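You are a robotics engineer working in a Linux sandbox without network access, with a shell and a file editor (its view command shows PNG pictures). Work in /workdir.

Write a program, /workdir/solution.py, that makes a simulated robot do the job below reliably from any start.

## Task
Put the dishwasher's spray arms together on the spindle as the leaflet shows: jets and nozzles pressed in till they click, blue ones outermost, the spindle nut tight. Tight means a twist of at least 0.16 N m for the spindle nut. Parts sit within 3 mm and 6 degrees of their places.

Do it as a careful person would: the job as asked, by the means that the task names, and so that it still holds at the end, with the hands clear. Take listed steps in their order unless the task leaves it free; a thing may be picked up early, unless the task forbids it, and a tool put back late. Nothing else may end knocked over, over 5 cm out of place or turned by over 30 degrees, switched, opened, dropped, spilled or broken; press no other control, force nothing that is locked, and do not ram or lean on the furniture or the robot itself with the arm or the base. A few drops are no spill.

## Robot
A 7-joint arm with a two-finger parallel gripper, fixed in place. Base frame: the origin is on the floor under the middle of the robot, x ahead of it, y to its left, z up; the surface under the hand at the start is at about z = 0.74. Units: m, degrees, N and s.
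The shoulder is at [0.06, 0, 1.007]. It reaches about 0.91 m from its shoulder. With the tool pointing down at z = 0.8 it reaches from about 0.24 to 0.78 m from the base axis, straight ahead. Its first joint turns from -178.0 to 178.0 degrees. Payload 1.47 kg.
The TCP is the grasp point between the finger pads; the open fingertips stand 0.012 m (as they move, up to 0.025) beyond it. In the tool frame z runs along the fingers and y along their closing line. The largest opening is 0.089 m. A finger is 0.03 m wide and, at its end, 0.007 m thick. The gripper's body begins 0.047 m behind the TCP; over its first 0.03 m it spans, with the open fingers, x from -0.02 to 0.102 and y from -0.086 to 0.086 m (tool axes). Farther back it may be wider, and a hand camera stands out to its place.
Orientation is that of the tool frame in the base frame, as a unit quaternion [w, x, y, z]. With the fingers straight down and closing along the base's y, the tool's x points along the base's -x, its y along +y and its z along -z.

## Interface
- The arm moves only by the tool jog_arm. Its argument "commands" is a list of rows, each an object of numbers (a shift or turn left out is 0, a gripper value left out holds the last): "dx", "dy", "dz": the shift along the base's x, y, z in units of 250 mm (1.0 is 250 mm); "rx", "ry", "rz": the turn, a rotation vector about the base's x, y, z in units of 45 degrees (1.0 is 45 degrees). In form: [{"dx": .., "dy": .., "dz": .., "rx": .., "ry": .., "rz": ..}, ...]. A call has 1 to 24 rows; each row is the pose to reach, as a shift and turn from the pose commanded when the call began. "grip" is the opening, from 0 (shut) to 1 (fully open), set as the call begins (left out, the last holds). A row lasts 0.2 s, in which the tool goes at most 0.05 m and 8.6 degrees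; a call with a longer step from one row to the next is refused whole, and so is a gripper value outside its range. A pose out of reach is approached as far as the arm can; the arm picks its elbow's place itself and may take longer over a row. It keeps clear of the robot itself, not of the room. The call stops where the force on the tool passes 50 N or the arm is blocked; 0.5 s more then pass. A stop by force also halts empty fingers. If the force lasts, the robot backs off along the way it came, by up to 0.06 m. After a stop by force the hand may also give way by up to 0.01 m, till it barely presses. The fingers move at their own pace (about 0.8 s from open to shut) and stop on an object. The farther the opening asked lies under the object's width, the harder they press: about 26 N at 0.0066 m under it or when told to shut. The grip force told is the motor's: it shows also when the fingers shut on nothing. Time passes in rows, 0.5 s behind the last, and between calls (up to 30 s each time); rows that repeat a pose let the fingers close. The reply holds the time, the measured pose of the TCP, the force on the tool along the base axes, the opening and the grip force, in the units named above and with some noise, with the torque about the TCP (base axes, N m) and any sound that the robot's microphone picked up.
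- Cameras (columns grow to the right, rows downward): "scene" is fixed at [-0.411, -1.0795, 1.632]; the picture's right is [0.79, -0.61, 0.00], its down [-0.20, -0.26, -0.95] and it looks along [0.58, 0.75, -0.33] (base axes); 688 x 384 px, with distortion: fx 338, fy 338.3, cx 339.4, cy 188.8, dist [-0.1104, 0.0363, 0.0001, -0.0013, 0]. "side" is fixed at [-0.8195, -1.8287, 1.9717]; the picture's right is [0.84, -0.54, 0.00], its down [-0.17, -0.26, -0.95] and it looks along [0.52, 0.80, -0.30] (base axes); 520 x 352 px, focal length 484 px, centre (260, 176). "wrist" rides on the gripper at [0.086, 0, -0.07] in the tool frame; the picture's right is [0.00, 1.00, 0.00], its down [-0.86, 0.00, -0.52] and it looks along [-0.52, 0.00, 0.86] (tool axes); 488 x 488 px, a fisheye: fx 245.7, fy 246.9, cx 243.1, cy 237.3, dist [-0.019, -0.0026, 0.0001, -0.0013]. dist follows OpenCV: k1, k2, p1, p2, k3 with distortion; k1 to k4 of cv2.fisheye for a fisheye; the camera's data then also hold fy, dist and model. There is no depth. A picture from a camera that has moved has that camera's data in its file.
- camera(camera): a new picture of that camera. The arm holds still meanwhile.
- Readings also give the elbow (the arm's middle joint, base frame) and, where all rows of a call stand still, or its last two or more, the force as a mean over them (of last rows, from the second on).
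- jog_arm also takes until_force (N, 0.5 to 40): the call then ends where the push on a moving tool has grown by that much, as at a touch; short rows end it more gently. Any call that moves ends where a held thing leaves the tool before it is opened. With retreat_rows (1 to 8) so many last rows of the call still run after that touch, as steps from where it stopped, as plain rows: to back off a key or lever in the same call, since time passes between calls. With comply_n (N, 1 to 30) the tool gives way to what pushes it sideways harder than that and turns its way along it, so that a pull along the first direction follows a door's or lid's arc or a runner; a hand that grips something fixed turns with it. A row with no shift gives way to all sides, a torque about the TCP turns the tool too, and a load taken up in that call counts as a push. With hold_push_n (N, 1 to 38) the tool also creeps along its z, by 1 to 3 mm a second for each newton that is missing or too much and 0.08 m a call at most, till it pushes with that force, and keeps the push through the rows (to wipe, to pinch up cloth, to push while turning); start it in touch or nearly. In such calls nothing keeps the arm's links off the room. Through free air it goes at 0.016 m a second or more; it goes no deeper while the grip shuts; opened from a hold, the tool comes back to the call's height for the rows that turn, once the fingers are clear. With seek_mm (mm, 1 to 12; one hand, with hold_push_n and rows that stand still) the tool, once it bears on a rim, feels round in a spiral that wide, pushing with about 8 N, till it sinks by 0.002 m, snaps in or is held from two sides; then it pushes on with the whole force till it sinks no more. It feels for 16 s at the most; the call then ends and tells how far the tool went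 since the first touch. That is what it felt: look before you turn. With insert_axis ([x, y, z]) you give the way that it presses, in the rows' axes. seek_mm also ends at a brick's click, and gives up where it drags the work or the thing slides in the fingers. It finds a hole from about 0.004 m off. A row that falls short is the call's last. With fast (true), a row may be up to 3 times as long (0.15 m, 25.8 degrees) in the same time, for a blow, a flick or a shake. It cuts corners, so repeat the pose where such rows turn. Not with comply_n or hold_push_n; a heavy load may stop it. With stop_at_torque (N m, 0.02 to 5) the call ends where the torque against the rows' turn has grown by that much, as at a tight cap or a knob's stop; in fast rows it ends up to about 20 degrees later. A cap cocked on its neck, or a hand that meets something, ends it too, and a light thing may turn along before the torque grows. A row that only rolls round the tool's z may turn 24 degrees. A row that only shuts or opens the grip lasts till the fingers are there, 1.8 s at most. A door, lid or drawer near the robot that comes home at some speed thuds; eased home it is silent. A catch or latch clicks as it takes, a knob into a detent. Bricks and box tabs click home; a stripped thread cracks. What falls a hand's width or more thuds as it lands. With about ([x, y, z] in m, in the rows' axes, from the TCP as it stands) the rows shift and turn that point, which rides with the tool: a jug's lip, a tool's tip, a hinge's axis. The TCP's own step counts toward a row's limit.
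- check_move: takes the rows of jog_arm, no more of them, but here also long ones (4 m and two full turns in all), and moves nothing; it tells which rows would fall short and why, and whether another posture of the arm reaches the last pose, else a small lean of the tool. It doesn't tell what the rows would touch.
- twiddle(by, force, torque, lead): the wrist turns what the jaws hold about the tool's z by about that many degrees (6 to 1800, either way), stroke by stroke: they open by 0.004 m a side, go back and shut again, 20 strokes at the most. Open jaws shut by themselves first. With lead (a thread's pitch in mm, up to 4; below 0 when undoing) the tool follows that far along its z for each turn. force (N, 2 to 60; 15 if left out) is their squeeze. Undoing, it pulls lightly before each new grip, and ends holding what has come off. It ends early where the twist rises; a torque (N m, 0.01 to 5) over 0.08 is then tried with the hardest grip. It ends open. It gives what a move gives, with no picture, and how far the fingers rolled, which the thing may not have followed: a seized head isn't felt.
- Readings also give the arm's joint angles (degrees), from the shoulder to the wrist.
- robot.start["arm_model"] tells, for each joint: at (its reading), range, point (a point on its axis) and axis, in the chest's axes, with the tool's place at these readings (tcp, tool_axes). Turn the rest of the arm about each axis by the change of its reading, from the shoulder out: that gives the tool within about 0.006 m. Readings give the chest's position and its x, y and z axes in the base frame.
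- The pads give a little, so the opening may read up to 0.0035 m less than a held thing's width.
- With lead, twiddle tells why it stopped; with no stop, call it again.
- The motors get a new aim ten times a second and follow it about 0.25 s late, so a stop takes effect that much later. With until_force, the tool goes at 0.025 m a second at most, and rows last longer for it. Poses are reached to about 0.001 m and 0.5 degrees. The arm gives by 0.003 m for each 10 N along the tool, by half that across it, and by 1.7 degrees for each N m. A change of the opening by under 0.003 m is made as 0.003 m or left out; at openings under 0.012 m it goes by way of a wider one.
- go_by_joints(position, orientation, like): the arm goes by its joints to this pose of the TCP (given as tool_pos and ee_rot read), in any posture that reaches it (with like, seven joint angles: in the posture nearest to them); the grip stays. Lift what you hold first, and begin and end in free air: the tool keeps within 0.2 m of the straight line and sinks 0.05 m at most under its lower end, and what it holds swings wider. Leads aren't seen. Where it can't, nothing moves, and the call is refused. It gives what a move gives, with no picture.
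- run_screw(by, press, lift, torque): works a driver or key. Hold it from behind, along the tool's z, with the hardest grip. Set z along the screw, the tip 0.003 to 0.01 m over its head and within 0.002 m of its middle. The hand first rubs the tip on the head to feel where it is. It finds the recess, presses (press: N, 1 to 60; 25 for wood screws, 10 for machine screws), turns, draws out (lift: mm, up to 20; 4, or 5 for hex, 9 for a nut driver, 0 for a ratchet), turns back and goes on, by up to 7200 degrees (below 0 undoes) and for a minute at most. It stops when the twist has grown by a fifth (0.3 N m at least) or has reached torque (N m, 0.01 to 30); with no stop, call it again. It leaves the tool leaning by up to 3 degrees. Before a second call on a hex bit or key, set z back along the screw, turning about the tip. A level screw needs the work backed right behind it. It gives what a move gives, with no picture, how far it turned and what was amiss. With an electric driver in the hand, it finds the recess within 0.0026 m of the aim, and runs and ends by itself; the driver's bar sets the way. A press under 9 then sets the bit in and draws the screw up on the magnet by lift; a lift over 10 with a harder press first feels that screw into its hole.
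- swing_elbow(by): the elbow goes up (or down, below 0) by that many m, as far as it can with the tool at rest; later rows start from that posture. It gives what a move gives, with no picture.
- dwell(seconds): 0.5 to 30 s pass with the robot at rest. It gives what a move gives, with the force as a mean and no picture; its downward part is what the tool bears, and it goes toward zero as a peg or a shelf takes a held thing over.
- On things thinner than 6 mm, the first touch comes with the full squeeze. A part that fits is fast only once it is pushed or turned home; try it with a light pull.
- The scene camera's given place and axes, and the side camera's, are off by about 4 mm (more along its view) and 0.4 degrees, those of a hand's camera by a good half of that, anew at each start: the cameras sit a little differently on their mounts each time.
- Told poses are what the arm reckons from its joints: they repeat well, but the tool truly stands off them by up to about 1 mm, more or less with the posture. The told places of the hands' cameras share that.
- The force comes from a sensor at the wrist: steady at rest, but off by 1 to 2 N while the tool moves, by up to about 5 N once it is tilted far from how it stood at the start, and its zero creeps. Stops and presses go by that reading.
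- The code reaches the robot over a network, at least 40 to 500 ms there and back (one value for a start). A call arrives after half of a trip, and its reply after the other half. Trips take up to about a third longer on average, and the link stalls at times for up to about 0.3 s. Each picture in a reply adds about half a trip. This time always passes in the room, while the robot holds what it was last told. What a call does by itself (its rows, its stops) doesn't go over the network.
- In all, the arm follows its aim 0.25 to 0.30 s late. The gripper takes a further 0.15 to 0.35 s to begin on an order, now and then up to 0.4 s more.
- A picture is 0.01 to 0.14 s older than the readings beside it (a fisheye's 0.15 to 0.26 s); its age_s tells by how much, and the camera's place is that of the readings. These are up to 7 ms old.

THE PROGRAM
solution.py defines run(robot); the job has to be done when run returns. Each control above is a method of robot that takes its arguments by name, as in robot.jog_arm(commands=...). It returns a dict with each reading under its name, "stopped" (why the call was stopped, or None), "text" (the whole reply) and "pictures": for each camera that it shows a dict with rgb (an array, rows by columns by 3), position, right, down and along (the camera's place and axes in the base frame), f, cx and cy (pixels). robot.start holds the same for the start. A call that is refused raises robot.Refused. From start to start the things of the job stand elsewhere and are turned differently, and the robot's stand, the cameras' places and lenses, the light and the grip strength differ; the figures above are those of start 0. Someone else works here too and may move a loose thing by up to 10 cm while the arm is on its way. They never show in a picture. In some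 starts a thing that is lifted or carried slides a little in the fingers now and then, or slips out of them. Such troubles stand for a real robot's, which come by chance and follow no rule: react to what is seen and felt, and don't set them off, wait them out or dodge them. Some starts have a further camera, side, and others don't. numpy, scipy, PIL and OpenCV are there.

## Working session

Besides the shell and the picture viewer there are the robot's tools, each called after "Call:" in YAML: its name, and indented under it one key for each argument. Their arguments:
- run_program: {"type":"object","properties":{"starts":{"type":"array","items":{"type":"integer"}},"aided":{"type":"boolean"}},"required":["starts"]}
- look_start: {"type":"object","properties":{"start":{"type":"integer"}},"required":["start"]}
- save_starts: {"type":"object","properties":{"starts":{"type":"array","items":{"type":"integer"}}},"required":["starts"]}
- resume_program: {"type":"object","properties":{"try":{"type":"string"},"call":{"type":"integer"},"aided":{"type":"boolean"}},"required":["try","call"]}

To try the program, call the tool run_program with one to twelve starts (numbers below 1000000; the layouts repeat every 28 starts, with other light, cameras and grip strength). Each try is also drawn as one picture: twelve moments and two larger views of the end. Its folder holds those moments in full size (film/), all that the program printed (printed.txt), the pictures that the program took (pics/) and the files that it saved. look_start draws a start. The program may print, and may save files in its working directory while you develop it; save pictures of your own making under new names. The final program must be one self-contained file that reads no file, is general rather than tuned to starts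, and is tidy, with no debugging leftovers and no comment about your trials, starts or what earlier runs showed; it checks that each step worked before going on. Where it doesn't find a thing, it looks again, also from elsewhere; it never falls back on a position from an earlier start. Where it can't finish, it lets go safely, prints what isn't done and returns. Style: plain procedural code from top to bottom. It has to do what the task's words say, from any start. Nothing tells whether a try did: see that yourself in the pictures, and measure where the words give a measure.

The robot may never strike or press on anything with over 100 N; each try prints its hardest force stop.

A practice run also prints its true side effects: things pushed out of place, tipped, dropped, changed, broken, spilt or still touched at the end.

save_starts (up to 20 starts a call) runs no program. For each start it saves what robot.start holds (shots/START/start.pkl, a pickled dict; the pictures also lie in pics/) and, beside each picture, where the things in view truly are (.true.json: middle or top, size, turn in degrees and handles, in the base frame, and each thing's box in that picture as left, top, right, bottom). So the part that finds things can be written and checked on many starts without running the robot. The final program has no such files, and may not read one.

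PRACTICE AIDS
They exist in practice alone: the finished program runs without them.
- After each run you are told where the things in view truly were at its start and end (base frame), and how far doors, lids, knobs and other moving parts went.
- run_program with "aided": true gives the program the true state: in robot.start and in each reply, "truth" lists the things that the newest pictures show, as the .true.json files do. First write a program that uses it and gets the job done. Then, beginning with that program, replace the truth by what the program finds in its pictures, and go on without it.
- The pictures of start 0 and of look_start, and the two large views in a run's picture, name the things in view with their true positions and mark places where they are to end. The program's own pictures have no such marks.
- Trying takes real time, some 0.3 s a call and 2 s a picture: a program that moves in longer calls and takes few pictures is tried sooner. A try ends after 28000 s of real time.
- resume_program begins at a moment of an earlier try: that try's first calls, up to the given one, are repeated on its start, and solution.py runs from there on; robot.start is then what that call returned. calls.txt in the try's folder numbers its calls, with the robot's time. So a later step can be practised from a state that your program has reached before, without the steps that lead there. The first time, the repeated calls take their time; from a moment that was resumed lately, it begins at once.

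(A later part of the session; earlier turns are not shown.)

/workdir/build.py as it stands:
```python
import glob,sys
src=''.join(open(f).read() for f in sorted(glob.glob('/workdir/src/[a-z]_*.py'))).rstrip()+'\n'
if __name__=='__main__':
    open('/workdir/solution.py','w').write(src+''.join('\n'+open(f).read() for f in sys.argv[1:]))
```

```bash
cd /workdir && cat src/d_fit.py src/e_shapes.py src/f_see.py
```

```text
# ---------------------------------------------------------------- the camera

def project(view, points):
    x, y, z = np.moveaxis((points - view['eye']) @ view['axes'].T, -1, 0)
    r = np.hypot(x, y) + 1e-12
    t = np.arctan2(r, z)
    k, tt = view['dist'], t * t
    scale = t * (1 + tt * (k[0] + tt * (k[1] + tt * (k[2] + tt * k[3])))) / r
    return np.stack([view['cx'] + view['f'] * scale * x, view['cy'] + view['fy'] * scale * y], -1)


def sample(image, pixels, method=cv2.INTER_LINEAR):
    return cv2.remap(image, pixels.astype(np.float32), None, method)


def circle(centre, radius, count=24):
    """Points of a level circle, each with its tangent."""
    spokes = rot(2, np.arange(count) * 360 / count)
    return np.hstack([centre + radius * spokes[:, :, 0], spokes[:, :, 1]])


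def stroke(a, b, count):
    """Points of a straight edge, each with its tangent."""
    a, b = np.array(a, float), np.array(b, float)
    along = (np.arange(count)[:, None] + 0.5) / count
    return np.hstack([a + along * (b - a), np.tile(unit(b - a), (count, 1))])


def outline(kind, eye):
    """The edges of a part that show from eye, in the part's own frame."""
    if kind in WIRES:
        return WIRES[kind]
    profile, rims = np.array(PROFILES[kind]) * MM, np.array(RIMS.get(kind, ())) * MM
    edges = [circle(h * Z, r, 24 if r < 0.02 else 48) for r, h in profile]
    for (r0, h0), (r1, h1) in zip(profile, profile[1:]):
        graze = (r0 + (r1 - r0) * (eye[2] - h0) / max(h1 - h0, 1e-9)) / max(norm(eye[:2]), 1e-9)
        if h1 > h0 and abs(graze) < 1:
            for side in (1, -1):
                spoke = rot(2, heading(eye) + side * np.degrees(np.arccos(graze)))[:, 0]
                edges.append(stroke(r0 * spoke + h0 * Z, r1 * spoke + h1 * Z, min(int((h1 - h0) / 0.0015) + 1, 20)))

    def meets(points, distances):
        ray = points[:, None, :3] + unit(eye - points[:, :3])[:, None] * distances[:, None]
        girth = np.interp(ray[..., 2], profile[:, 1] + 1e-8 * np.arange(len(profile)), profile[:, 0], 0, 0)
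        return (norm(ray[..., :2]) < girth - 1e-5).any(1)

    edges = np.vstack(edges)
    edges = np.vstack([edges[~meets(edges, -np.geomspace(1e-4, 0.003, 6))]]
                      + [circle(h * Z, r, 24 if r < 0.02 else 48) for r, h in rims if eye[2] > h + 0.02])
    return edges[~meets(edges, np.geomspace(1e-4, 0.15, 50))]


def find_edges(view, edges, reach):
    """For each expected edge point the nearest clear edge in the picture: its place, normal and weight."""
    pixels = project(view, edges[:, :3])
    along = unit(project(view, edges[:, :3] + 1e-4 * edges[:, 3:]) - pixels)
    normal = along[:, ::-1] * [1, -1]
    steps = np.arange(-reach - 0.75, reach + 0.76, 0.25)
    grid = pixels[:, None] + steps[:, None] * normal[:, None]
    colour = sum(sample(view['rgb'], grid + s * along[:, None], cv2.INTER_CUBIC) for s in (-0.7, 0, 0.7)) / 3
    slope, steps = norm(colour[:, 4:] - colour[:, :-4]), steps[3:-3]
    before, here, after = slope[:, :-2], slope[:, 1:-1], slope[:, 2:]
    merit = here * (here >= before) * (here > after) * np.exp(-0.7 * (steps / reach) ** 2)
    best = np.arange(len(edges)), merit.argmax(1)
    offset = steps[best[1]] + np.clip((before - after) / (8 * (before - 2 * here + after) - 1e-9), -0.2, 0.2)[best]
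    weight = np.clip((here[best] - 4) / 14, 0, 1) * (merit[best] > 0)
    seen = sample(view['clear'], pixels[None])[0] > 0.99
    return pixels + offset[:, None] * normal, normal, weight * seen, seen


def shifts(size, *directions):
    return [np.r_[size * np.asarray(d, float), 0, 0, 0] for d in directions]


def turns(size, *axes):
    return [np.r_[0, 0, 0, size * np.asarray(a, float)] for a in axes]


def fit(kind, p, R, views, freedoms, reaches=(3, 2, 1.5, 1.5)):
    """Moves a part's outline onto the pictures' edges, along freedoms that are scaled to their likely size.

    Returns the pose and the share of the outline that the pictures bear out.
    """
    basis, x = np.array(freedoms), np.zeros(len(freedoms))

    def placed(amounts):
        move = amounts @ basis
        return p + move[:3], turned(move[3:]) @ R

    def misses(amounts):
        at, turn = placed(amounts)
        return np.concatenate([np.sum((project(v, at + own @ turn.T) - spot) * normal, 1) for v, own, spot, normal in found])

    for reach in reaches:
        at, turn = placed(x)
        found, weights, seen = [], [], 0
        for view in views:
            own = outline(kind, (view['eye'] - at) @ turn)
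            spot, normal, weight, shown = find_edges(view, np.hstack([at + own[:, :3] @ turn.T, own[:, 3:] @ turn.T]), reach)
            found.append((view, own[:, :3], spot, normal))
            weights.append(weight)
            seen += shown.sum()
        weights, miss = np.concatenate(weights), misses(x)
        slopes = np.stack([(misses(x + 0.01 * e) - miss) / 0.01 for e in np.eye(len(x))], 1)
        step = np.zeros(len(x))
        for spread in (0.7, 0.4, 0.25, 0.2, 0.2):
            trust = weights / (1 + ((miss + slopes @ step) / (spread * reach)) ** 2) ** 2 / 0.5 ** 2
            step = -np.linalg.solve(slopes.T * trust @ slopes + np.eye(len(x)), slopes.T * trust @ miss + x)
        x = x + step
    return *placed(x), float(weights @ (np.abs(miss + slopes @ step) < 0.7) / max(seen, 12))


# ---------------------------------------------------------------- the shapes (mm, upright, from the face that they seat on)

JET = [(3.4, -10), (4.8, -8.3), (4.8, 0), (9, 0), (9, 12), (7, 14)]
PROFILES = {
    'grey jet': JET,
    'blue jet': JET,
    'nozzle': [(2.5, -10), (3.8, -8.3), (3.8, 0), (7.5, 0), (7.5, 11), (5.5, 13)],
    'ring': [(18, 0), (18, 10)],
    'spacer': [(12, 0), (12, 24)],
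    'nut': [(16, 0), (16, 18)],
    'spindle': [(45, 0), (45, 7), (20, 7), (20, 35), (6, 35), (6, 112), (4, 112), (4, 126)],
}
RIMS = {'ring': [(18, 10), (6.7, 10)], 'spacer': [(12, 24), (6.7, 24)], 'nut': [(4.5, 18)],
        'spindle': [(45, 7), (20, 35), (4, 126)]}
PLUGS = ('grey jet', 'blue jet', 'nozzle')
ARMS = {
    'wide arm': dict(reach=180, side=18, deck=18, hub=17, top=24, bore=5.15, holes=(50, 100, 150), rings=(150,)),
    'narrow arm': dict(reach=155, side=12, deck=14, hub=11, top=18, bore=4.2, holes=(60, 125), rings=()),
}
COUNTS = {'ring': 1, 'wide arm': 1, 'grey jet': 4, 'blue jet': 2, 'spacer': 1, 'narrow arm': 1, 'nozzle': 4, 'nut': 1}
RACK_HOLES = [np.array([x, y, 16]) * MM for x in range(-100, 101, 50) for y in (-25, 25)]


def in_metres(edges):
    return np.vstack(edges) * [MM, MM, MM, 1, 1, 1]


def frame(x, y, z, long, short):
    return ([stroke([-x, s * y, z], [x, s * y, z], long) for s in (1, -1)]
            + [stroke([s * x, -y, z], [s * x, y, z], short) for s in (1, -1)])


def arm_edges(reach, side, deck, hub, top, bore, holes, rings):
    return in_metres(frame(reach - 12, side, deck, 50, 10) + [circle(top * Z, hub), circle(top * Z, 6.7)]
                     + [circle(s * x * X + deck * Z, bore) for x in holes for s in (1, -1)]
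                     + [circle(s * x * X + deck * Z, 12.4) for x in rings for s in (1, -1)])


WIRES = {kind: arm_edges(**sizes) for kind, sizes in ARMS.items()}
WIRES['rack'] = in_metres(frame(125, 45, 16, 50, 20) + [circle(hole / MM, 6.1, 12) for hole in RACK_HOLES])
WIRES['foot'] = in_metres([circle(7 * Z, 45, 90)])
WIRES['leaflet'] = in_metres([stroke([0, -210, 3], [0, 210, 3], 100)])


# ---------------------------------------------------------------- pictures

CAMERA_AT = np.array([0.0857, 0, -0.0695])
CAMERA_AXES = np.array([Y, -rot(1, -31.13)[:, 0], rot(1, -31.13)[:, 2]])


def blot(mask, view, points):
    """Blanks what the hull of the points covers in a picture."""
    hull = cv2.convexHull(np.clip(project(view, points), -2000, 2000).astype(np.float32))
    cv2.fillConvexPoly(mask, np.round(hull * 8).astype(np.int32), 0, cv2.LINE_8, 3)


def make_view(picture, p, width):
    """A wrist picture with its corrected place, and masks of what the lens and the fingers leave free."""
    R = np.array([picture['right'], picture['down'], picture['along']]).T @ CAMERA_AXES
    view = {key: picture[key] for key in ('f', 'fy', 'cx', 'cy', 'dist')}
    view.update(rgb=picture['rgb'].astype(np.float32), p=p, R=R, eye=p + R @ WORLD['eye'], axes=WORLD['axes'] @ R.T)
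    rows, columns = np.indices(view['rgb'].shape[:2])
    view['open'] = ((np.hypot(columns - view['cx'], rows - view['cy']) < 250) & (rows < 380)).astype(np.float32)
    view['clear'] = view['open'].copy()
    half, tip = width / 2 / MM, tip_of(width) / MM
    for s in (1, -1):
        for low, high in (((-16, half - 1, tip - 42), (18, half + 8, tip - 1)), ((-10, half, tip - 45), (12, half + 13, tip - 14)),
                          ((-18, half - 2, -45), (20, half + 20, tip - 37)), ((-18, 5, -50), (20, half + 45, tip - 50))):
            blot(view['clear'], view, p + corners(low, high) * [MM, s * MM, MM] @ R.T)
    for solid in solids_of(WORLD['held']) if WORLD['held'] else ():
        blot(view['clear'], view, p + hull_of(solid, 0.002) @ R.T)
    return view


def finger_edges(width):
    half, tip, edges = width / 2 / MM, tip_of(width) / MM, []
    for s in (1, -1):
        edges += [stroke([-10, s * half, tip - 1.8], [12, s * half, tip - 1.8], 14),
                  stroke([-13.9, s * half, tip - 7], [-13.9, s * half, tip - 32], 14),
                  stroke([16.5, s * (half + 6.8), tip - 4], [16.5, s * (half + 6.8), tip - 16], 12),
                  stroke([16.5, s * (half + 3.2), tip - 2.9], [16.5, s * (half + 5.8), tip - 2.9], 6)]
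    return in_metres(edges)


def calibrate(views, width):
    """Finds how the camera sits on its mount, from where the open fingers show in its pictures."""
    WIRES['fingers'] = finger_edges(width)
    seen = [dict(v, eye=np.zeros(3), axes=CAMERA_AXES, clear=v['open']) for v in views]
    p, R, support = fit('fingers', -CAMERA_AT, EYE3, seen, shifts(2 * MM, X, Y, Z) + turns(0.15, X, Y, Z), (9, 7, 5, 3, 2, 1.5, 1.5))
    if support < 0.5:
        raise Trouble('the fingers do not show clearly in the wrist camera')
    WORLD['eye'], WORLD['axes'] = -p @ R, CAMERA_AXES @ R


def level_grid(low, high, step, z):
    x, y = np.meshgrid(np.arange(low[0], high[0], step), np.arange(low[1], high[1], step), indexing='ij')
    return np.stack([x, y, np.full_like(x, z)], -1)


def worth(view, points):
    """How much a picture tells about these points: more from near by and from straight above."""
    away = view['eye'] - points
    steep = away[..., 2] / norm(away)
    return np.clip(steep - 0.45, 0, 1) * steep * (0.3 / np.maximum(norm(away), 0.15)) ** 2


def search(kind, views, low, high, yaws, avoid=()):
    """The best match of a flat outline with the edges in all the pictures, among places from low to high."""
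    wire, step = WIRES[kind], 2 * MM
    rim = int(norm(wire[:, :2]).max() / step) + 2
    grid = level_grid(np.array(low) - rim * step, np.array(high) + rim * step, step, TABLE + np.median(wire[:, 2]))
    field, total = 0, 0.02
    for view in views:
        pixels = project(view, grid)
        flat = sample(view['rgb'], pixels)
        slope = cv2.Sobel(flat, -1, 0, 1) + 1j * cv2.Sobel(flat, -1, 1, 0)
        weight = worth(view, grid) * cv2.erode(sample(view['clear'], pixels), np.ones((5, 5)))
        field = field + weight * (slope ** 2).sum(2) / ((np.abs(slope) ** 2).sum(2) + 50 ** 2)
        total = total + weight
    field = (field / total * (clearance(grid[..., None, :], 0, avoid) > 0.004)).astype(np.complex64)
    best = (-1, None, None)
    for yaw in yaws:
        R = rot(2, yaw)
        stencil = np.zeros((2 * rim + 1, 2 * rim + 1), np.complex64)
        cells = np.round(wire[:, :3] @ R.T / step).astype(int) + rim
        np.add.at(stencil, (cells[:, 0], cells[:, 1]), -(wire[:, 3:] @ R.T @ [1, 1j, 0]) ** 2 / len(wire))
        score = sum(cv2.matchTemplate(part(field).copy(), part(stencil).copy(), cv2.TM_CCORR) for part in (np.real, np.imag))
        i, j = np.unravel_index(score.argmax(), score.shape)
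        if score[i, j] > best[0]:
            best = (float(score[i, j]), np.r_[grid[i + rim, j + rim, :2], TABLE], R)
    return best


def tints(view):
    """How red, blue, brass-coloured and dark each pixel is, beside the table's own colour."""
    if 'tints' not in view:
        logs = np.log(cv2.GaussianBlur(view['rgb'], (0, 0), 0.6) + 10)
        light = logs.mean(2)
        plain = (view['clear'] > 0) & (np.ptp(logs, axis=2) < 0.3)
        plain &= light >= np.percentile(light[plain], 30)
        r, g, b = np.moveaxis(logs - np.median(logs[plain], 0), -1, 0)
        span = int(0.05 * view['f'] / (view['eye'][2] - TABLE)) | 1
        lit = np.minimum(cv2.morphologyEx(light, cv2.MORPH_CLOSE, np.ones((span, span))), np.percentile(light[plain], 70))
        red, blue = np.clip((r - g - 0.2) / 0.3, 0, 1), np.clip((b - r - 0.33) / 0.3, 0, 1)
        brass = np.clip((g - b - 0.1) / 0.3, 0, 1) * (1 - red)
        dull = np.clip((lit - light - 0.12) / 0.2, 0, 1) * (1 - np.maximum(np.maximum(red, blue), brass))
        dull *= np.clip(np.maximum((b - r) / 0.1, (lit - light - 0.4) / 0.3), 0.3, 1)
        view['tints'] = dict(red=red, blue=blue, brass=brass, dull=dull)
    return view['tints']


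TINTS = {'red': ('ring',), 'blue': ('blue jet',), 'brass': ('nozzle',), 'dull': ('grey jet', 'spacer', 'nut')}
TINT_OF = {kind: tint for tint, kinds in TINTS.items() for kind in kinds}


def ways_to_rest(kind, on_rack):
    """The turns in which a part can rest on a level top, each with the offset from its middle to its origin."""
    (_, bottom), *_, (_, top) = PROFILES[kind]
    if kind in PLUGS:
        ways = [lying(yaw) for yaw in range(0, 360, 15)] + [rot(0, 180)]
    else:
        ways = [EYE3] + [lying(yaw) for yaw in range(0, 180, 15)]
    for R in ways:
        up = (top - bottom) / 2 if abs(R[2, 2]) > 0.5 else girth(kind) / 2 / MM
        yield R, (up * Z - R[:, 2] * (top + bottom) / 2) * MM
    if on_rack and kind in PLUGS:
        yield EYE3, np.zeros(3)


def girth(kind):
    return 2 * MM * (ARMS[kind]['side'] if kind in ARMS else max(r for r, _ in PROFILES[kind]))


def cover(mask, grid, view, points):
    """Marks what the hull of the points covers of a level grid, as the picture has it."""
    ray = points - view['eye']
    ray[:, 2] = np.minimum(ray[:, 2], -0.02)
    cells = (view['eye'] + ray * (grid[0, 0, 2] - view['eye'][2]) / ray[:, 2:] - grid[0, 0])[:, 1::-1] / (grid[1, 0, 0] - grid[0, 0, 0])
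    cv2.fillConvexPoly(mask, np.round(cv2.convexHull(cells.astype(np.float32)) * 8).astype(np.int32), 1, cv2.LINE_8, 3)


def silhouette(kind, p, R, view, grid):
    mask = np.zeros(grid.shape[:2], np.uint8)
    hoops = [p + circle(h * MM * Z, r * MM, 16)[:, :3] @ R.T for r, h in PROFILES[kind]]
    for pair in zip(hoops, hoops[1:]):
        cover(mask, grid, view, np.vstack(pair))
    return mask


def top_view(view, tint, grid):
    """A tint on a level grid, and where it counts: not on the hand, nor on a big thing that has this tint too."""
    hidden, pixels = np.zeros(grid.shape[:2], np.uint8), project(view, grid)
    big = [solid for name, solid in WORLD['fixed'].items() if name != 'table' and (name != 'rack' or tint == 'brass')]
    big += [solid for part in WORLD['parts'] if part['kind'] in ARMS or part.get('mounted') for solid in solids_of(part)]
    for solid in big:
        cover(hidden, grid, view, hull_of(solid, 0.001))
    return sample(tints(view)[tint], pixels), sample(view['clear'], pixels) * (1 - hidden)


def identify(tint, spot, views):
    """The part of this tint, and its pose, whose silhouette best fills a patch of the pictures."""
    on_rack = clearance(spot[None], 0, [WORLD['fixed']['rack']]) < 0
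    floor = np.r_[spot[:2], TABLE + on_rack * RACK_HOLES[0][2]]
    grid = level_grid(spot - 0.0405, spot + 0.0405, MM, floor[2] + 0.009)
    patches = [(view, *top_view(view, tint, grid)) for view in views if worth(view, spot) > 0]
    patches = [(worth(view, spot) * counts[28:53, 28:53].mean() ** 2 + 1e-6, view, ((2 * flat - 1) * counts).astype(np.float32))
               for view, flat, counts in patches]
    patches = sorted(patches, key=lambda patch: -patch[0])[:2]
    found = []
    for kind in TINTS[tint]:
        guesses = []
        for R, offset in ways_to_rest(kind, on_rack):
            score = 0
            for share, view, patch in patches:
                inside = silhouette(kind, floor + offset, R, view, grid[9:-9, 9:-9])
                stencil = 2 * inside.astype(np.float32) - cv2.dilate(inside, np.ones((7, 7)))
                score = score + share * cv2.matchTemplate(patch, stencil, cv2.TM_CCORR) / max(np.abs(stencil).sum(), 1)
            i, j = np.unravel_index(score.argmax(), score.shape)
            guesses.append((score[i, j] / sum(patch[0] for patch in patches), floor + offset + np.array([i - 9, j - 9, 0]) * MM, R))
        for match, p, R in sorted(guesses, key=lambda guess: -guess[0])[:4]:
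            if match > 0.25:
                p, R, support = fit(kind, p, R, [patch[1] for patch in patches], resting_freedoms(kind, R))
                found.append(dict(kind=kind, p=p, R=R, support=support, merit=float(match) + support))
    return max(found, key=lambda part: part['merit'], default=None)


def resting_freedoms(kind, R):
    freedoms = shifts(3 * MM, X, Y) + shifts(0.3 * MM, Z)
    if kind in ARMS:
        return freedoms + turns(2, Z)
    return freedoms if abs(R[2, 2]) > 0.7 else freedoms + turns(10, Z) + turns(2, unit(np.cross(Z, R[:, 2])))


def middle_of(part):
    profile = PROFILES.get(part['kind'], [(0, 0)])
    return part['p'] + part['R'][:, 2] * (profile[0][1] + profile[-1][1]) / 2 * MM


def small_parts(views, low, high):
    """The rings, sleeves, nuts, jets and nozzles that lie about between two corners, surest first."""
    grid, found, parts = level_grid(low, high, 2 * MM, TABLE + 0.009), [], []
    for tint in TINTS:
        mosaic, total = 0, 0.02
        for view in views:
            flat, counts = top_view(view, tint, grid)
            mosaic, total = mosaic + flat * counts * worth(view, grid), total + counts * worth(view, grid)
        mosaic = cv2.GaussianBlur(mosaic / total, (0, 0), 4.5 if tint in ('red', 'dull') else 2.5)
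        peaks = np.argwhere((mosaic == ndimage.maximum_filter(mosaic, 9)) & (mosaic > 0.18))
        found += [identify(tint, grid[i, j], views) for i, j in peaks]
    for part in sorted(filter(None, found), key=lambda part: -part['merit']):
        if all(norm(middle_of(part) - middle_of(other)) > 0.012 for other in parts):
            parts.append(part)
    return parts
```

```bash
cd /workdir && ls runs | tail -12 && cat tmp/lib.py && sed -n 1,400p runs/019_start9/log.txt | cut -c1-210 | tail -120
```

```text
014_start22
014_start25
014_start7
014_start9
015_start9
016_start9
017_start9
018_start9
019_start1
019_start4
019_start9
020_start9
import sys,pickle,glob,time; sys.path.insert(0,'/workdir')
import build
exec(build.src)
np.set_printoptions(precision=2,suppress=True,linewidth=200)
def note(*a): print('   ',*['%.2f'%x if isinstance(x,float) else x for x in a])
def pic(run,n):
    run=sorted(glob.glob(f'/workdir/runs/{run}*'))[-1]
    d=pickle.load(open(f'{run}/p{n}.pkl','rb')); WORLD.clear(); WORLD.update(d['world']); WORLD['truth']=d.get('truth')
    return make_view(d['pictures']['wrist'],pose()[0],WORLD['now']['width'])
210 399s grip<take<fetch  [514.8 -63.4 766.1] e[-0.3 -0.1  0.1] F[0.0, 0.0, 0.5] w18.0  
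211 400s line<take<fetch  [514.9 -63.8 796.6] e[-0.2 -0.5  0.6] F[0.1, 0.2, 0.6] w18.0  
212 403s line<travel<carry  [ 514.5  -64.  1060. ] e[-0.4 -0.2 -0. ] F[0.3, 0.2, 0.5] w18.0  
213 407s by_joints<by_joints<travel  [636.1 106.7 938.4] e[-0.2 -0.1  0.1] F[0.1, 0.1, 0.1] w18.0   q[-42.  23.  38. 119.  83.  53.  67.]
    REFUSED go_by_joints it found no way there; nothing moved [-97.1862305561743, 52.255419482645436, 97.01720109361639, 131.3444138523713, 165.14757735296135, 25.446893531721578, 141.0] [-41.8  23.4  37.6 118.
    PRINT grey jet: the robot refused go_by_joints: it found no way there; nothing moved
214 408s line<recover<run  [635.4 106.2 968.6] e[-0.7 -0.5  0.2] F[0.1, 0.2, 0.2] w18.0  
215 412s by_joints<travel<lay_down  [452.7 103.  801.5] e[-0.1  0.1  0.2] F[0.2, 0.0, 0.5] w17.6   q[  4.   5.  11. 142.  -2.  33. 136.]
216 PIC look<lay_down<recover cpu 49
217 415s line<lay_down<recover {'until_force': 5} [453.1 102.3 765.7] e[ 0.3 -0.6  0.4] F[0.0, 0.1, 0.8] w17.6 stopped in row 10: touch; the commanded pose now lies on the row's line, as far along as the tool g
218 417s grip<let_go<lay_down  [453.1 102.3 765.7] e[0. 0. 0.] F[0.1, -0.1, 0.5] w29.2  
219 418s line<lay_down<recover  [453.  102.5 805.7] e[-0.1  0.2 -0. ] F[0.1, 0.0, 0.4] w29.2  
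220 420s grip<scan<survey  [453.1 102.6 805.6] e[ 0.   0.3 -0.1] F[0.2, 0.0, 0.5] w88.8  
221 422s line<travel<scan  [452.9 102.4 899.9] e[-0.2 -0.2 -0.1] F[-0.1, -0.1, 0.4] w88.8  
222 426s by_joints<travel<scan  [ 615.4 -405.2  940.4] e[ 0.4 -0.5 -0.3] F[-0.3, 0.3, 0.1] w88.8   q[-37.  36.  -3.  74.  13.  58. -45.]
223 PIC look<scan<survey cpu 49
224 429s line<scan<survey  [ 615.  -184.5  940.5] e[-0.   0.2 -0.2] F[0.1, 0.0, 0.2] w88.8  
225 PIC look<scan<survey cpu 49
226 431s line<scan<survey  [614.9  35.7 940.5] e[-0.1  0.4 -0.2] F[0.3, -0.3, 0.3] w88.8  
227 PIC look<scan<survey cpu 49
228 434s line<scan<survey  [615.1 235.5 941. ] e[0.1 0.2 0.3] F[0.0, -0.4, 0.2] w88.8  
229 PIC look<scan<survey cpu 49
230 436s line<scan<survey  [419.6 235.4 937.3] e[-0.2  0.1 -0.1] F[0.0, -0.1, 0.5] w88.8  
231 PIC look<scan<survey cpu 49
232 438s line<scan<survey  [419.1  34.8 937.5] e[-0.7 -0.5  0.1] F[0.1, 0.1, 0.4] w88.8  
233 PIC look<scan<survey cpu 49
234 442s line<scan<survey  [ 420.7 -183.8  936.7] e[ 0.9  0.9 -0.7] F[0.2, 0.1, 0.5] w88.8  
235 PIC look<scan<survey cpu 49
236 444s line<scan<survey  [ 419.8 -403.8  937.3] e[ 0.   0.9 -0.1] F[0.6, 0.4, 0.5] w88.8  
237 PIC look<scan<survey cpu 50
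    STEP ('grey jet', 'wide arm', array([0.1 , 0.  , 0.02]))
    TAKE grey jet [456.89 118.   748.74] axis [-0.5  -0.87 -0.01] tool [-0. -0. -1.] total 2.28 False
238 455s grip<take<fetch  [ 419.8 -403.4  937.2] e[ 0.   1.3 -0.2] F[0.1, -0.1, 0.5] w31.6  
239 461s by_joints<travel<take  [450.  105.1 826. ] e[ 0.4 -0.3  0. ] F[0.1, 0.2, 0.7] w31.6   q[ 32.   2. -17. 141.   1.  38. 134.]
240 PIC look<take<fetch cpu 58
241 463s line<take<fetch  [448.7 104.3 801.4] e[ 0.1 -0.1  0.4] F[0.1, -0.1, 0.4] w31.6  
242 465s line<take<fetch {'until_force': 5} [448.7 104.3 766.2] e[ 0.1 -0.1  0.2] F[-0.1, 0.3, 0.6] w31.6  
243 PIC look<take<fetch cpu 58
    beside 0.87 [ 0.09  0.18 -0.18] 0.43
244 467s grip<take<fetch  [448.8 104.3 766.3] e[ 0.2 -0.1  0.3] F[0.0, 0.1, 0.7] w17.6  
245 468s line<take<fetch  [449.2 104.3 796.2] e[ 0.6 -0.1  0.2] F[0.1, -0.1, 0.4] w17.6  
246 471s line<travel<carry  [ 449.   104.1 1000.3] e[-0.2 -0.2  0.3] F[0.0, -0.2, 0.3] w17.6  
247 473s by_joints<by_joints<travel  [510.7 193.3 825.3] e[ 0.3  0.1 -0.3] F[-0.2, -0.1, 0.4] w17.6   q[-28.  25.  31. 130.  75.  52. 137.]
248 476s by_joints<by_joints<travel  [634.2 -10.2 940.3] e[-0.1 -0.4  0.3] F[0.1, 0.0, 0.5] w17.6   q[-89.  66.  80. 134. 152.  34. 134.]
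249 477s line<travel<carry  [633.8  -9.6 844.3] e[-0.5  0.2 -0.7] F[0.1, 0.1, 0.4] w17.6  
250 PIC look<carry<press_in cpu 58
    held grey jet [0.7  0.26 0.05 0.2  0.08] [-0.25 -0.29 -0.25] [-0.    0.14 -0.85] at [-17.12  -0.29  17.23] [99.99 -1.48 -0.55]
    true-est (tool) [0.9 0.9 0.4] tilt true 1 est 1.2
    arm 0.54 [-0.3  -0.36 -0.07] 89.56 [-0.03 -0.12]
251 479s line<press_in<run  [634.3  -8.9 833.9] e[ 0.5  0.3 -0.3] F[-0.2, -0.1, 0.4] w17.6  
252 482s line<press_in<run {'until_force': 5} [633.9  -8.4 816.6] e[0.1 0.8 1.9] F[-0.7, 1.7, 3.3] w17.6  
    high 1.95
253 484s line<press_in<run {'until_force': 20} [637.8  -8.3 813.9] e[ 4.   0.9 39.2] F[-0.5, 0.2, 3.8] w17.6 stopped in row 11: touch; the commanded pose now lies on the row's line, as far along as the tool got
254 486s line<press_in<run  [632.7  -9.3 818.2] e[-0.6  0.  -2. ] F[0.2, -0.1, 1.5] w17.6  
255 487s grip<let_go<press_in  [632.7  -9.2 818.1] e[-0.6  0.1 -2.1] F[0.0, 0.0, 0.5] w25.2  
256 488s line<press_in<run  [632.8  -9.3 848.2] e[-0.5  0.  -2. ] F[0.0, 0.1, 0.3] w25.2  
    STEP ('grey jet', 'wide arm', array([-0.1 ,  0.  ,  0.02]))
    TAKE grey jet [809.75 136.47 748.89] axis [-0.78  0.63 -0.  ] tool [ 0.33 -0.27 -0.91] total 0.69 False
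257 491s grip<take<move_aside  [632.8  -9.1 848.1] e[-0.5  0.2 -2.1] F[0.1, -0.1, 0.2] w32.4  
258 493s line<travel<take  [632.1  -9.  998.3] e[-0.7  0.1 -1.7] F[0.3, 0.1, 0.4] w32.4  
259 496s by_joints<by_joints<travel  [683.1 164.6 897.2] e[ 0.5 -0.6  0.2] F[0.0, -0.3, 0.2] w32.4   q[-39.  46.  46. 102.  68.  48. 100.]
260 498s by_joints<by_joints<by_joints  [674.  175.3 866.8] e[ 0.4 -0.7  0.1] F[-0.1, -0.1, 0.9] w32.4   q[-12.  40.  24.  86.  22.  56.  82.]
261 500s by_joints<by_joints<by_joints  [740.2 127.6 999.9] e[ 0.1  0.4 -0.1] F[0.0, 0.3, 0.6] w32.4   q[ 11.  34.   8.  71. -28.  64.  66.]
262 502s line<travel<take  [807.4 139.  830.2] e[0.4 0.3 0. ] F[0.1, 0.1, 0.7] w32.4  
263 PIC look<take<move_aside cpu 60
264 504s line<take<move_aside  [807.9 138.2 805.3] e[ 0.3 -0.4  0.1] F[-0.1, -0.1, 0.4] w32.4  
265 507s line<take<move_aside {'until_force': 5} [807.8 138.1 770.5] e[ 0.2 -0.5  0.3] F[-0.1, 0.0, 0.7] w32.4  
266 PIC look<take<move_aside cpu 61
    beside 0.94 [-0.52 -0.34 -0.38] 0.92
267 509s grip<take<move_aside  [807.7 138.2 770.5] e[ 0.1 -0.4  0.3] F[-0.1, 0.0, 0.6] w18.0  
268 510s line<take<move_aside  [808.  138.1 801.3] e[ 0.4 -0.5  1.1] F[0.4, -0.3, 1.0] w18.0  
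269 512s line<travel<lay_down  [808.  137.8 900. ] e[-0.  -0.3  0. ] F[0.2, 0.1, 0.6] w18.0  
270 515s by_joints<travel<lay_down  [456.8 136.7 805.4] e[-0.6 -0.1 -0.5] F[-0.2, 0.3, 0.4] w18.0   q[ -7.   4.  29. 147. -59.  25. 105.]
271 PIC look<lay_down<move_aside cpu 62
272 519s line<lay_down<move_aside {'until_force': 5} [457.6 136.4 770.9] e[ 0.2 -0.4  1. ] F[-1.0, -0.1, 3.7] w18.0  
273 520s grip<let_go<lay_down  [457.6 136.6 769.8] e[ 0.2 -0.2 -0.1] F[0.0, 0.2, 0.6] w29.6  
274 521s line<lay_down<move_aside  [457.4 136.4 809.8] e[-0.2 -0.2 -0. ] F[-0.2, -0.1, 0.8] w29.6  
    TAKE grey jet [460.23 134.97 748.99] axis [-0.87  0.5   0.02] tool [ 0.08 -0.04 -1.  ] total 1.31 False
275 524s grip<take<fetch  [457.4 136.4 809.6] e[-0.2 -0.2 -0.2] F[-0.2, 0.0, 0.8] w32.8  
276 529s by_joints<travel<take  [445.9 142.9 826.9] e[-0.3 -0.1 -0.3] F[0.1, -0.1, 0.8] w32.8   q[   4.    1.   17.  143.   -8.   33. -122.]
277 PIC look<take<fetch cpu 63
278 531s line<take<fetch  [444.2 140.9 801.3] e[-0.1 -0.5 -0.9] F[0.3, 0.5, 0.3] w32.8  
279 534s line<take<fetch {'until_force': 5} [444.4 141.1 766.9] e[ 0.1 -0.3 -0.3] F[0.1, 0.1, 0.4] w32.8  
280 PIC look<take<fetch cpu 63
    beside 0.85 [ 0.25 -0.21 -0.41] 0.88
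281 536s grip<take<fetch  [444.4 141.1 766.9] e[ 0.1 -0.3 -0.3] F[-0.1, 0.1, 0.6] w18.0  
282 537s line<take<fetch  [444.1 141.5 796.8] e[-0.2  0.1 -0.4] F[0.0, -0.2, 0.5] w18.0  
283 539s line<travel<carry  [443.7 141.7 940. ] e[-0.4  0.2  0. ] F[0.1, 0.3, 0.6] w18.0  
284 541s by_joints<by_joints<travel  [491.8  91.5 879.7] e[-0.2 -0.6 -0.3] F[0.1, 0.1, 0.4] w18.0   q[   5.   14.  -18.  127.   62.   75. -131.]
285 543s by_joints<by_joints<travel  [ 634.1 -213.7  940. ] e[ 0.7 -0.5  0. ] F[0.2, 0.2, 0.4] w18.0   q[   6.   39.  -54.  119.  123.   96. -136.]
286 545s line<travel<carry  [ 633.6 -213.9  846.4] e[ 0.2 -0.7  0.2] F[0.0, -0.3, 0.1] w18.0  
287 PIC look<carry<press_in cpu 63
    held grey jet [0.46 0.16 0.15 0.22 0.18] [-0.49  0.2  -0.55] [ 0.02 -0.04  0.23] at [-17.17   0.2   19.33] [99.71  0.41 -7.64]
    true-est (tool) [-0.7 -0.4  0.8] tilt true 1 est 0.5
    arm 0.66 [ 0.06 -0.87 -0.16] 89.88 [ 0.11 -0.08]
288 547s line<press_in<run  [ 633.3 -214.   835.3] e[-0.3  0.2  0.3] F[0.2, 0.0, 0.5] w18.0  
289 549s line<press_in<run {'until_force': 5} [ 634.6 -214.5  818.4] e[ 1.  -0.3  2.9] F[0.1, -0.4, 2.0] w18.0 stopped in row 8: touch; the commanded pose now lies on the row's line, as far along as the tool go
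    high 3.08
290 552s line<press_in<run {'until_force': 20} [ 638.3 -214.8  815.3] e[ 3.7 -0.3 36.9] F[0.0, 0.2, 3.0] w18.0 stopped in row 11: touch; the commanded pose now lies on the row's line, as far along as the tool g
291 554s line<press_in<run  [ 634.  -213.5  820.9] e[ 0.1 -0.6 -0.7] F[0.0, -0.2, 0.0] w18.0  
292 555s grip<let_go<press_in  [ 634.1 -213.5  821.1] e[ 0.2 -0.6 -0.5] F[-0.2, 0.0, 0.4] w26.4  
293 556s line<press_in<run  [ 634.3 -212.7  851.3] e[ 0.4  0.2 -0.3] F[0.1, -0.1, 0.4] w26.4  
    STEP ('blue jet', 'wide arm', array([0.15, 0.  , 0.02]))
    TAKE blue jet [662.35 317.09 748.75] axis [ 0.85  0.52 -0.  ] tool [-0.05  0.09 -0.99] total 1.86 False
294 558s grip<take<fetch  [ 634.3 -212.8  851.1] e[ 0.4  0.1 -0.5] F[0.3, 0.0, 0.3] w32.4  
295 560s line<travel<take  [ 634.7 -212.8  940. ] e[0.4 0.  0. ] F[-0.1, -0.1, 0.4] w32.4  
296 562s by_joints<by_joints<travel  [632.3 122.9 879. ] e[ 0.3  0.1 -0.2] F[-0.2, 0.1, 0.5] w32.4   q[ 18.  39. -31.  92.  68.  85. -74.]
297 564s by_joints<by_joints<travel  [634.8 303.8 940.1] e[-0.5  0.1  0.1] F[-0.1, 0.2, 0.7] w32.4   q[ 34.  40. -13.  66.  15.  76. -12.]
298 566s line<travel<take  [675.7 322.5 827.3] e[-0.1 -0.5 -0.4] F[0.2, 0.2, 1.0] w32.4  
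299 PIC look<take<fetch cpu 64
300 568s line<take<fetch  [676.4 322.4 802.1] e[ 0.3 -0.4 -0.6] F[-0.2, -0.2, 0.8] w32.4  
301 570s line<take<fetch {'until_force': 5} [675.7 322.7 767.6] e[-0.4 -0.1 -0.1] F[0.0, 0.0, 0.6] w32.4  
302 PIC look<take<fetch cpu 64
    beside 0.83 [-0.58 -0.23 -0.68] 0.90
303 572s grip<take<fetch  [675.7 322.7 767.7] e[-0.4 -0.1 -0. ] F[-0.1, 0.1, 0.7] w18.0  
304 574s line<take<fetch  [676.3 322.5 797.9] e[ 0.2 -0.3  0.2] F[-0.1, 0.0, 0.7] w18.0  
305 576s line<travel<carry  [676.1 322.2 900.6] e[-0.2 -0.3  0.6] F[0.1, 0.2, 0.5] w18.0  
306 578s by_joints<by_joints<travel  [636.4 145.4 838. ] e[ 0.4 -0.9 -0.2] F[0.3, 0.1, 0.5] w18.0   q[ 37.  52. -14.  68. -28.  85.  64.]
307 581s by_joints<by_joints<travel  [643.8  63.4 899.7] e[ 0.4 -0.6 -0.3] F[0.0, 0.3, 0.2] w18.0   q[ 45.  50. -18.  91. -71.  90. 138.]
308 582s line<travel<carry  [642.9  63.9 844.8] e[-0.5 -0.1  0.2] F[0.1, 0.6, 0.9] w18.0  
```

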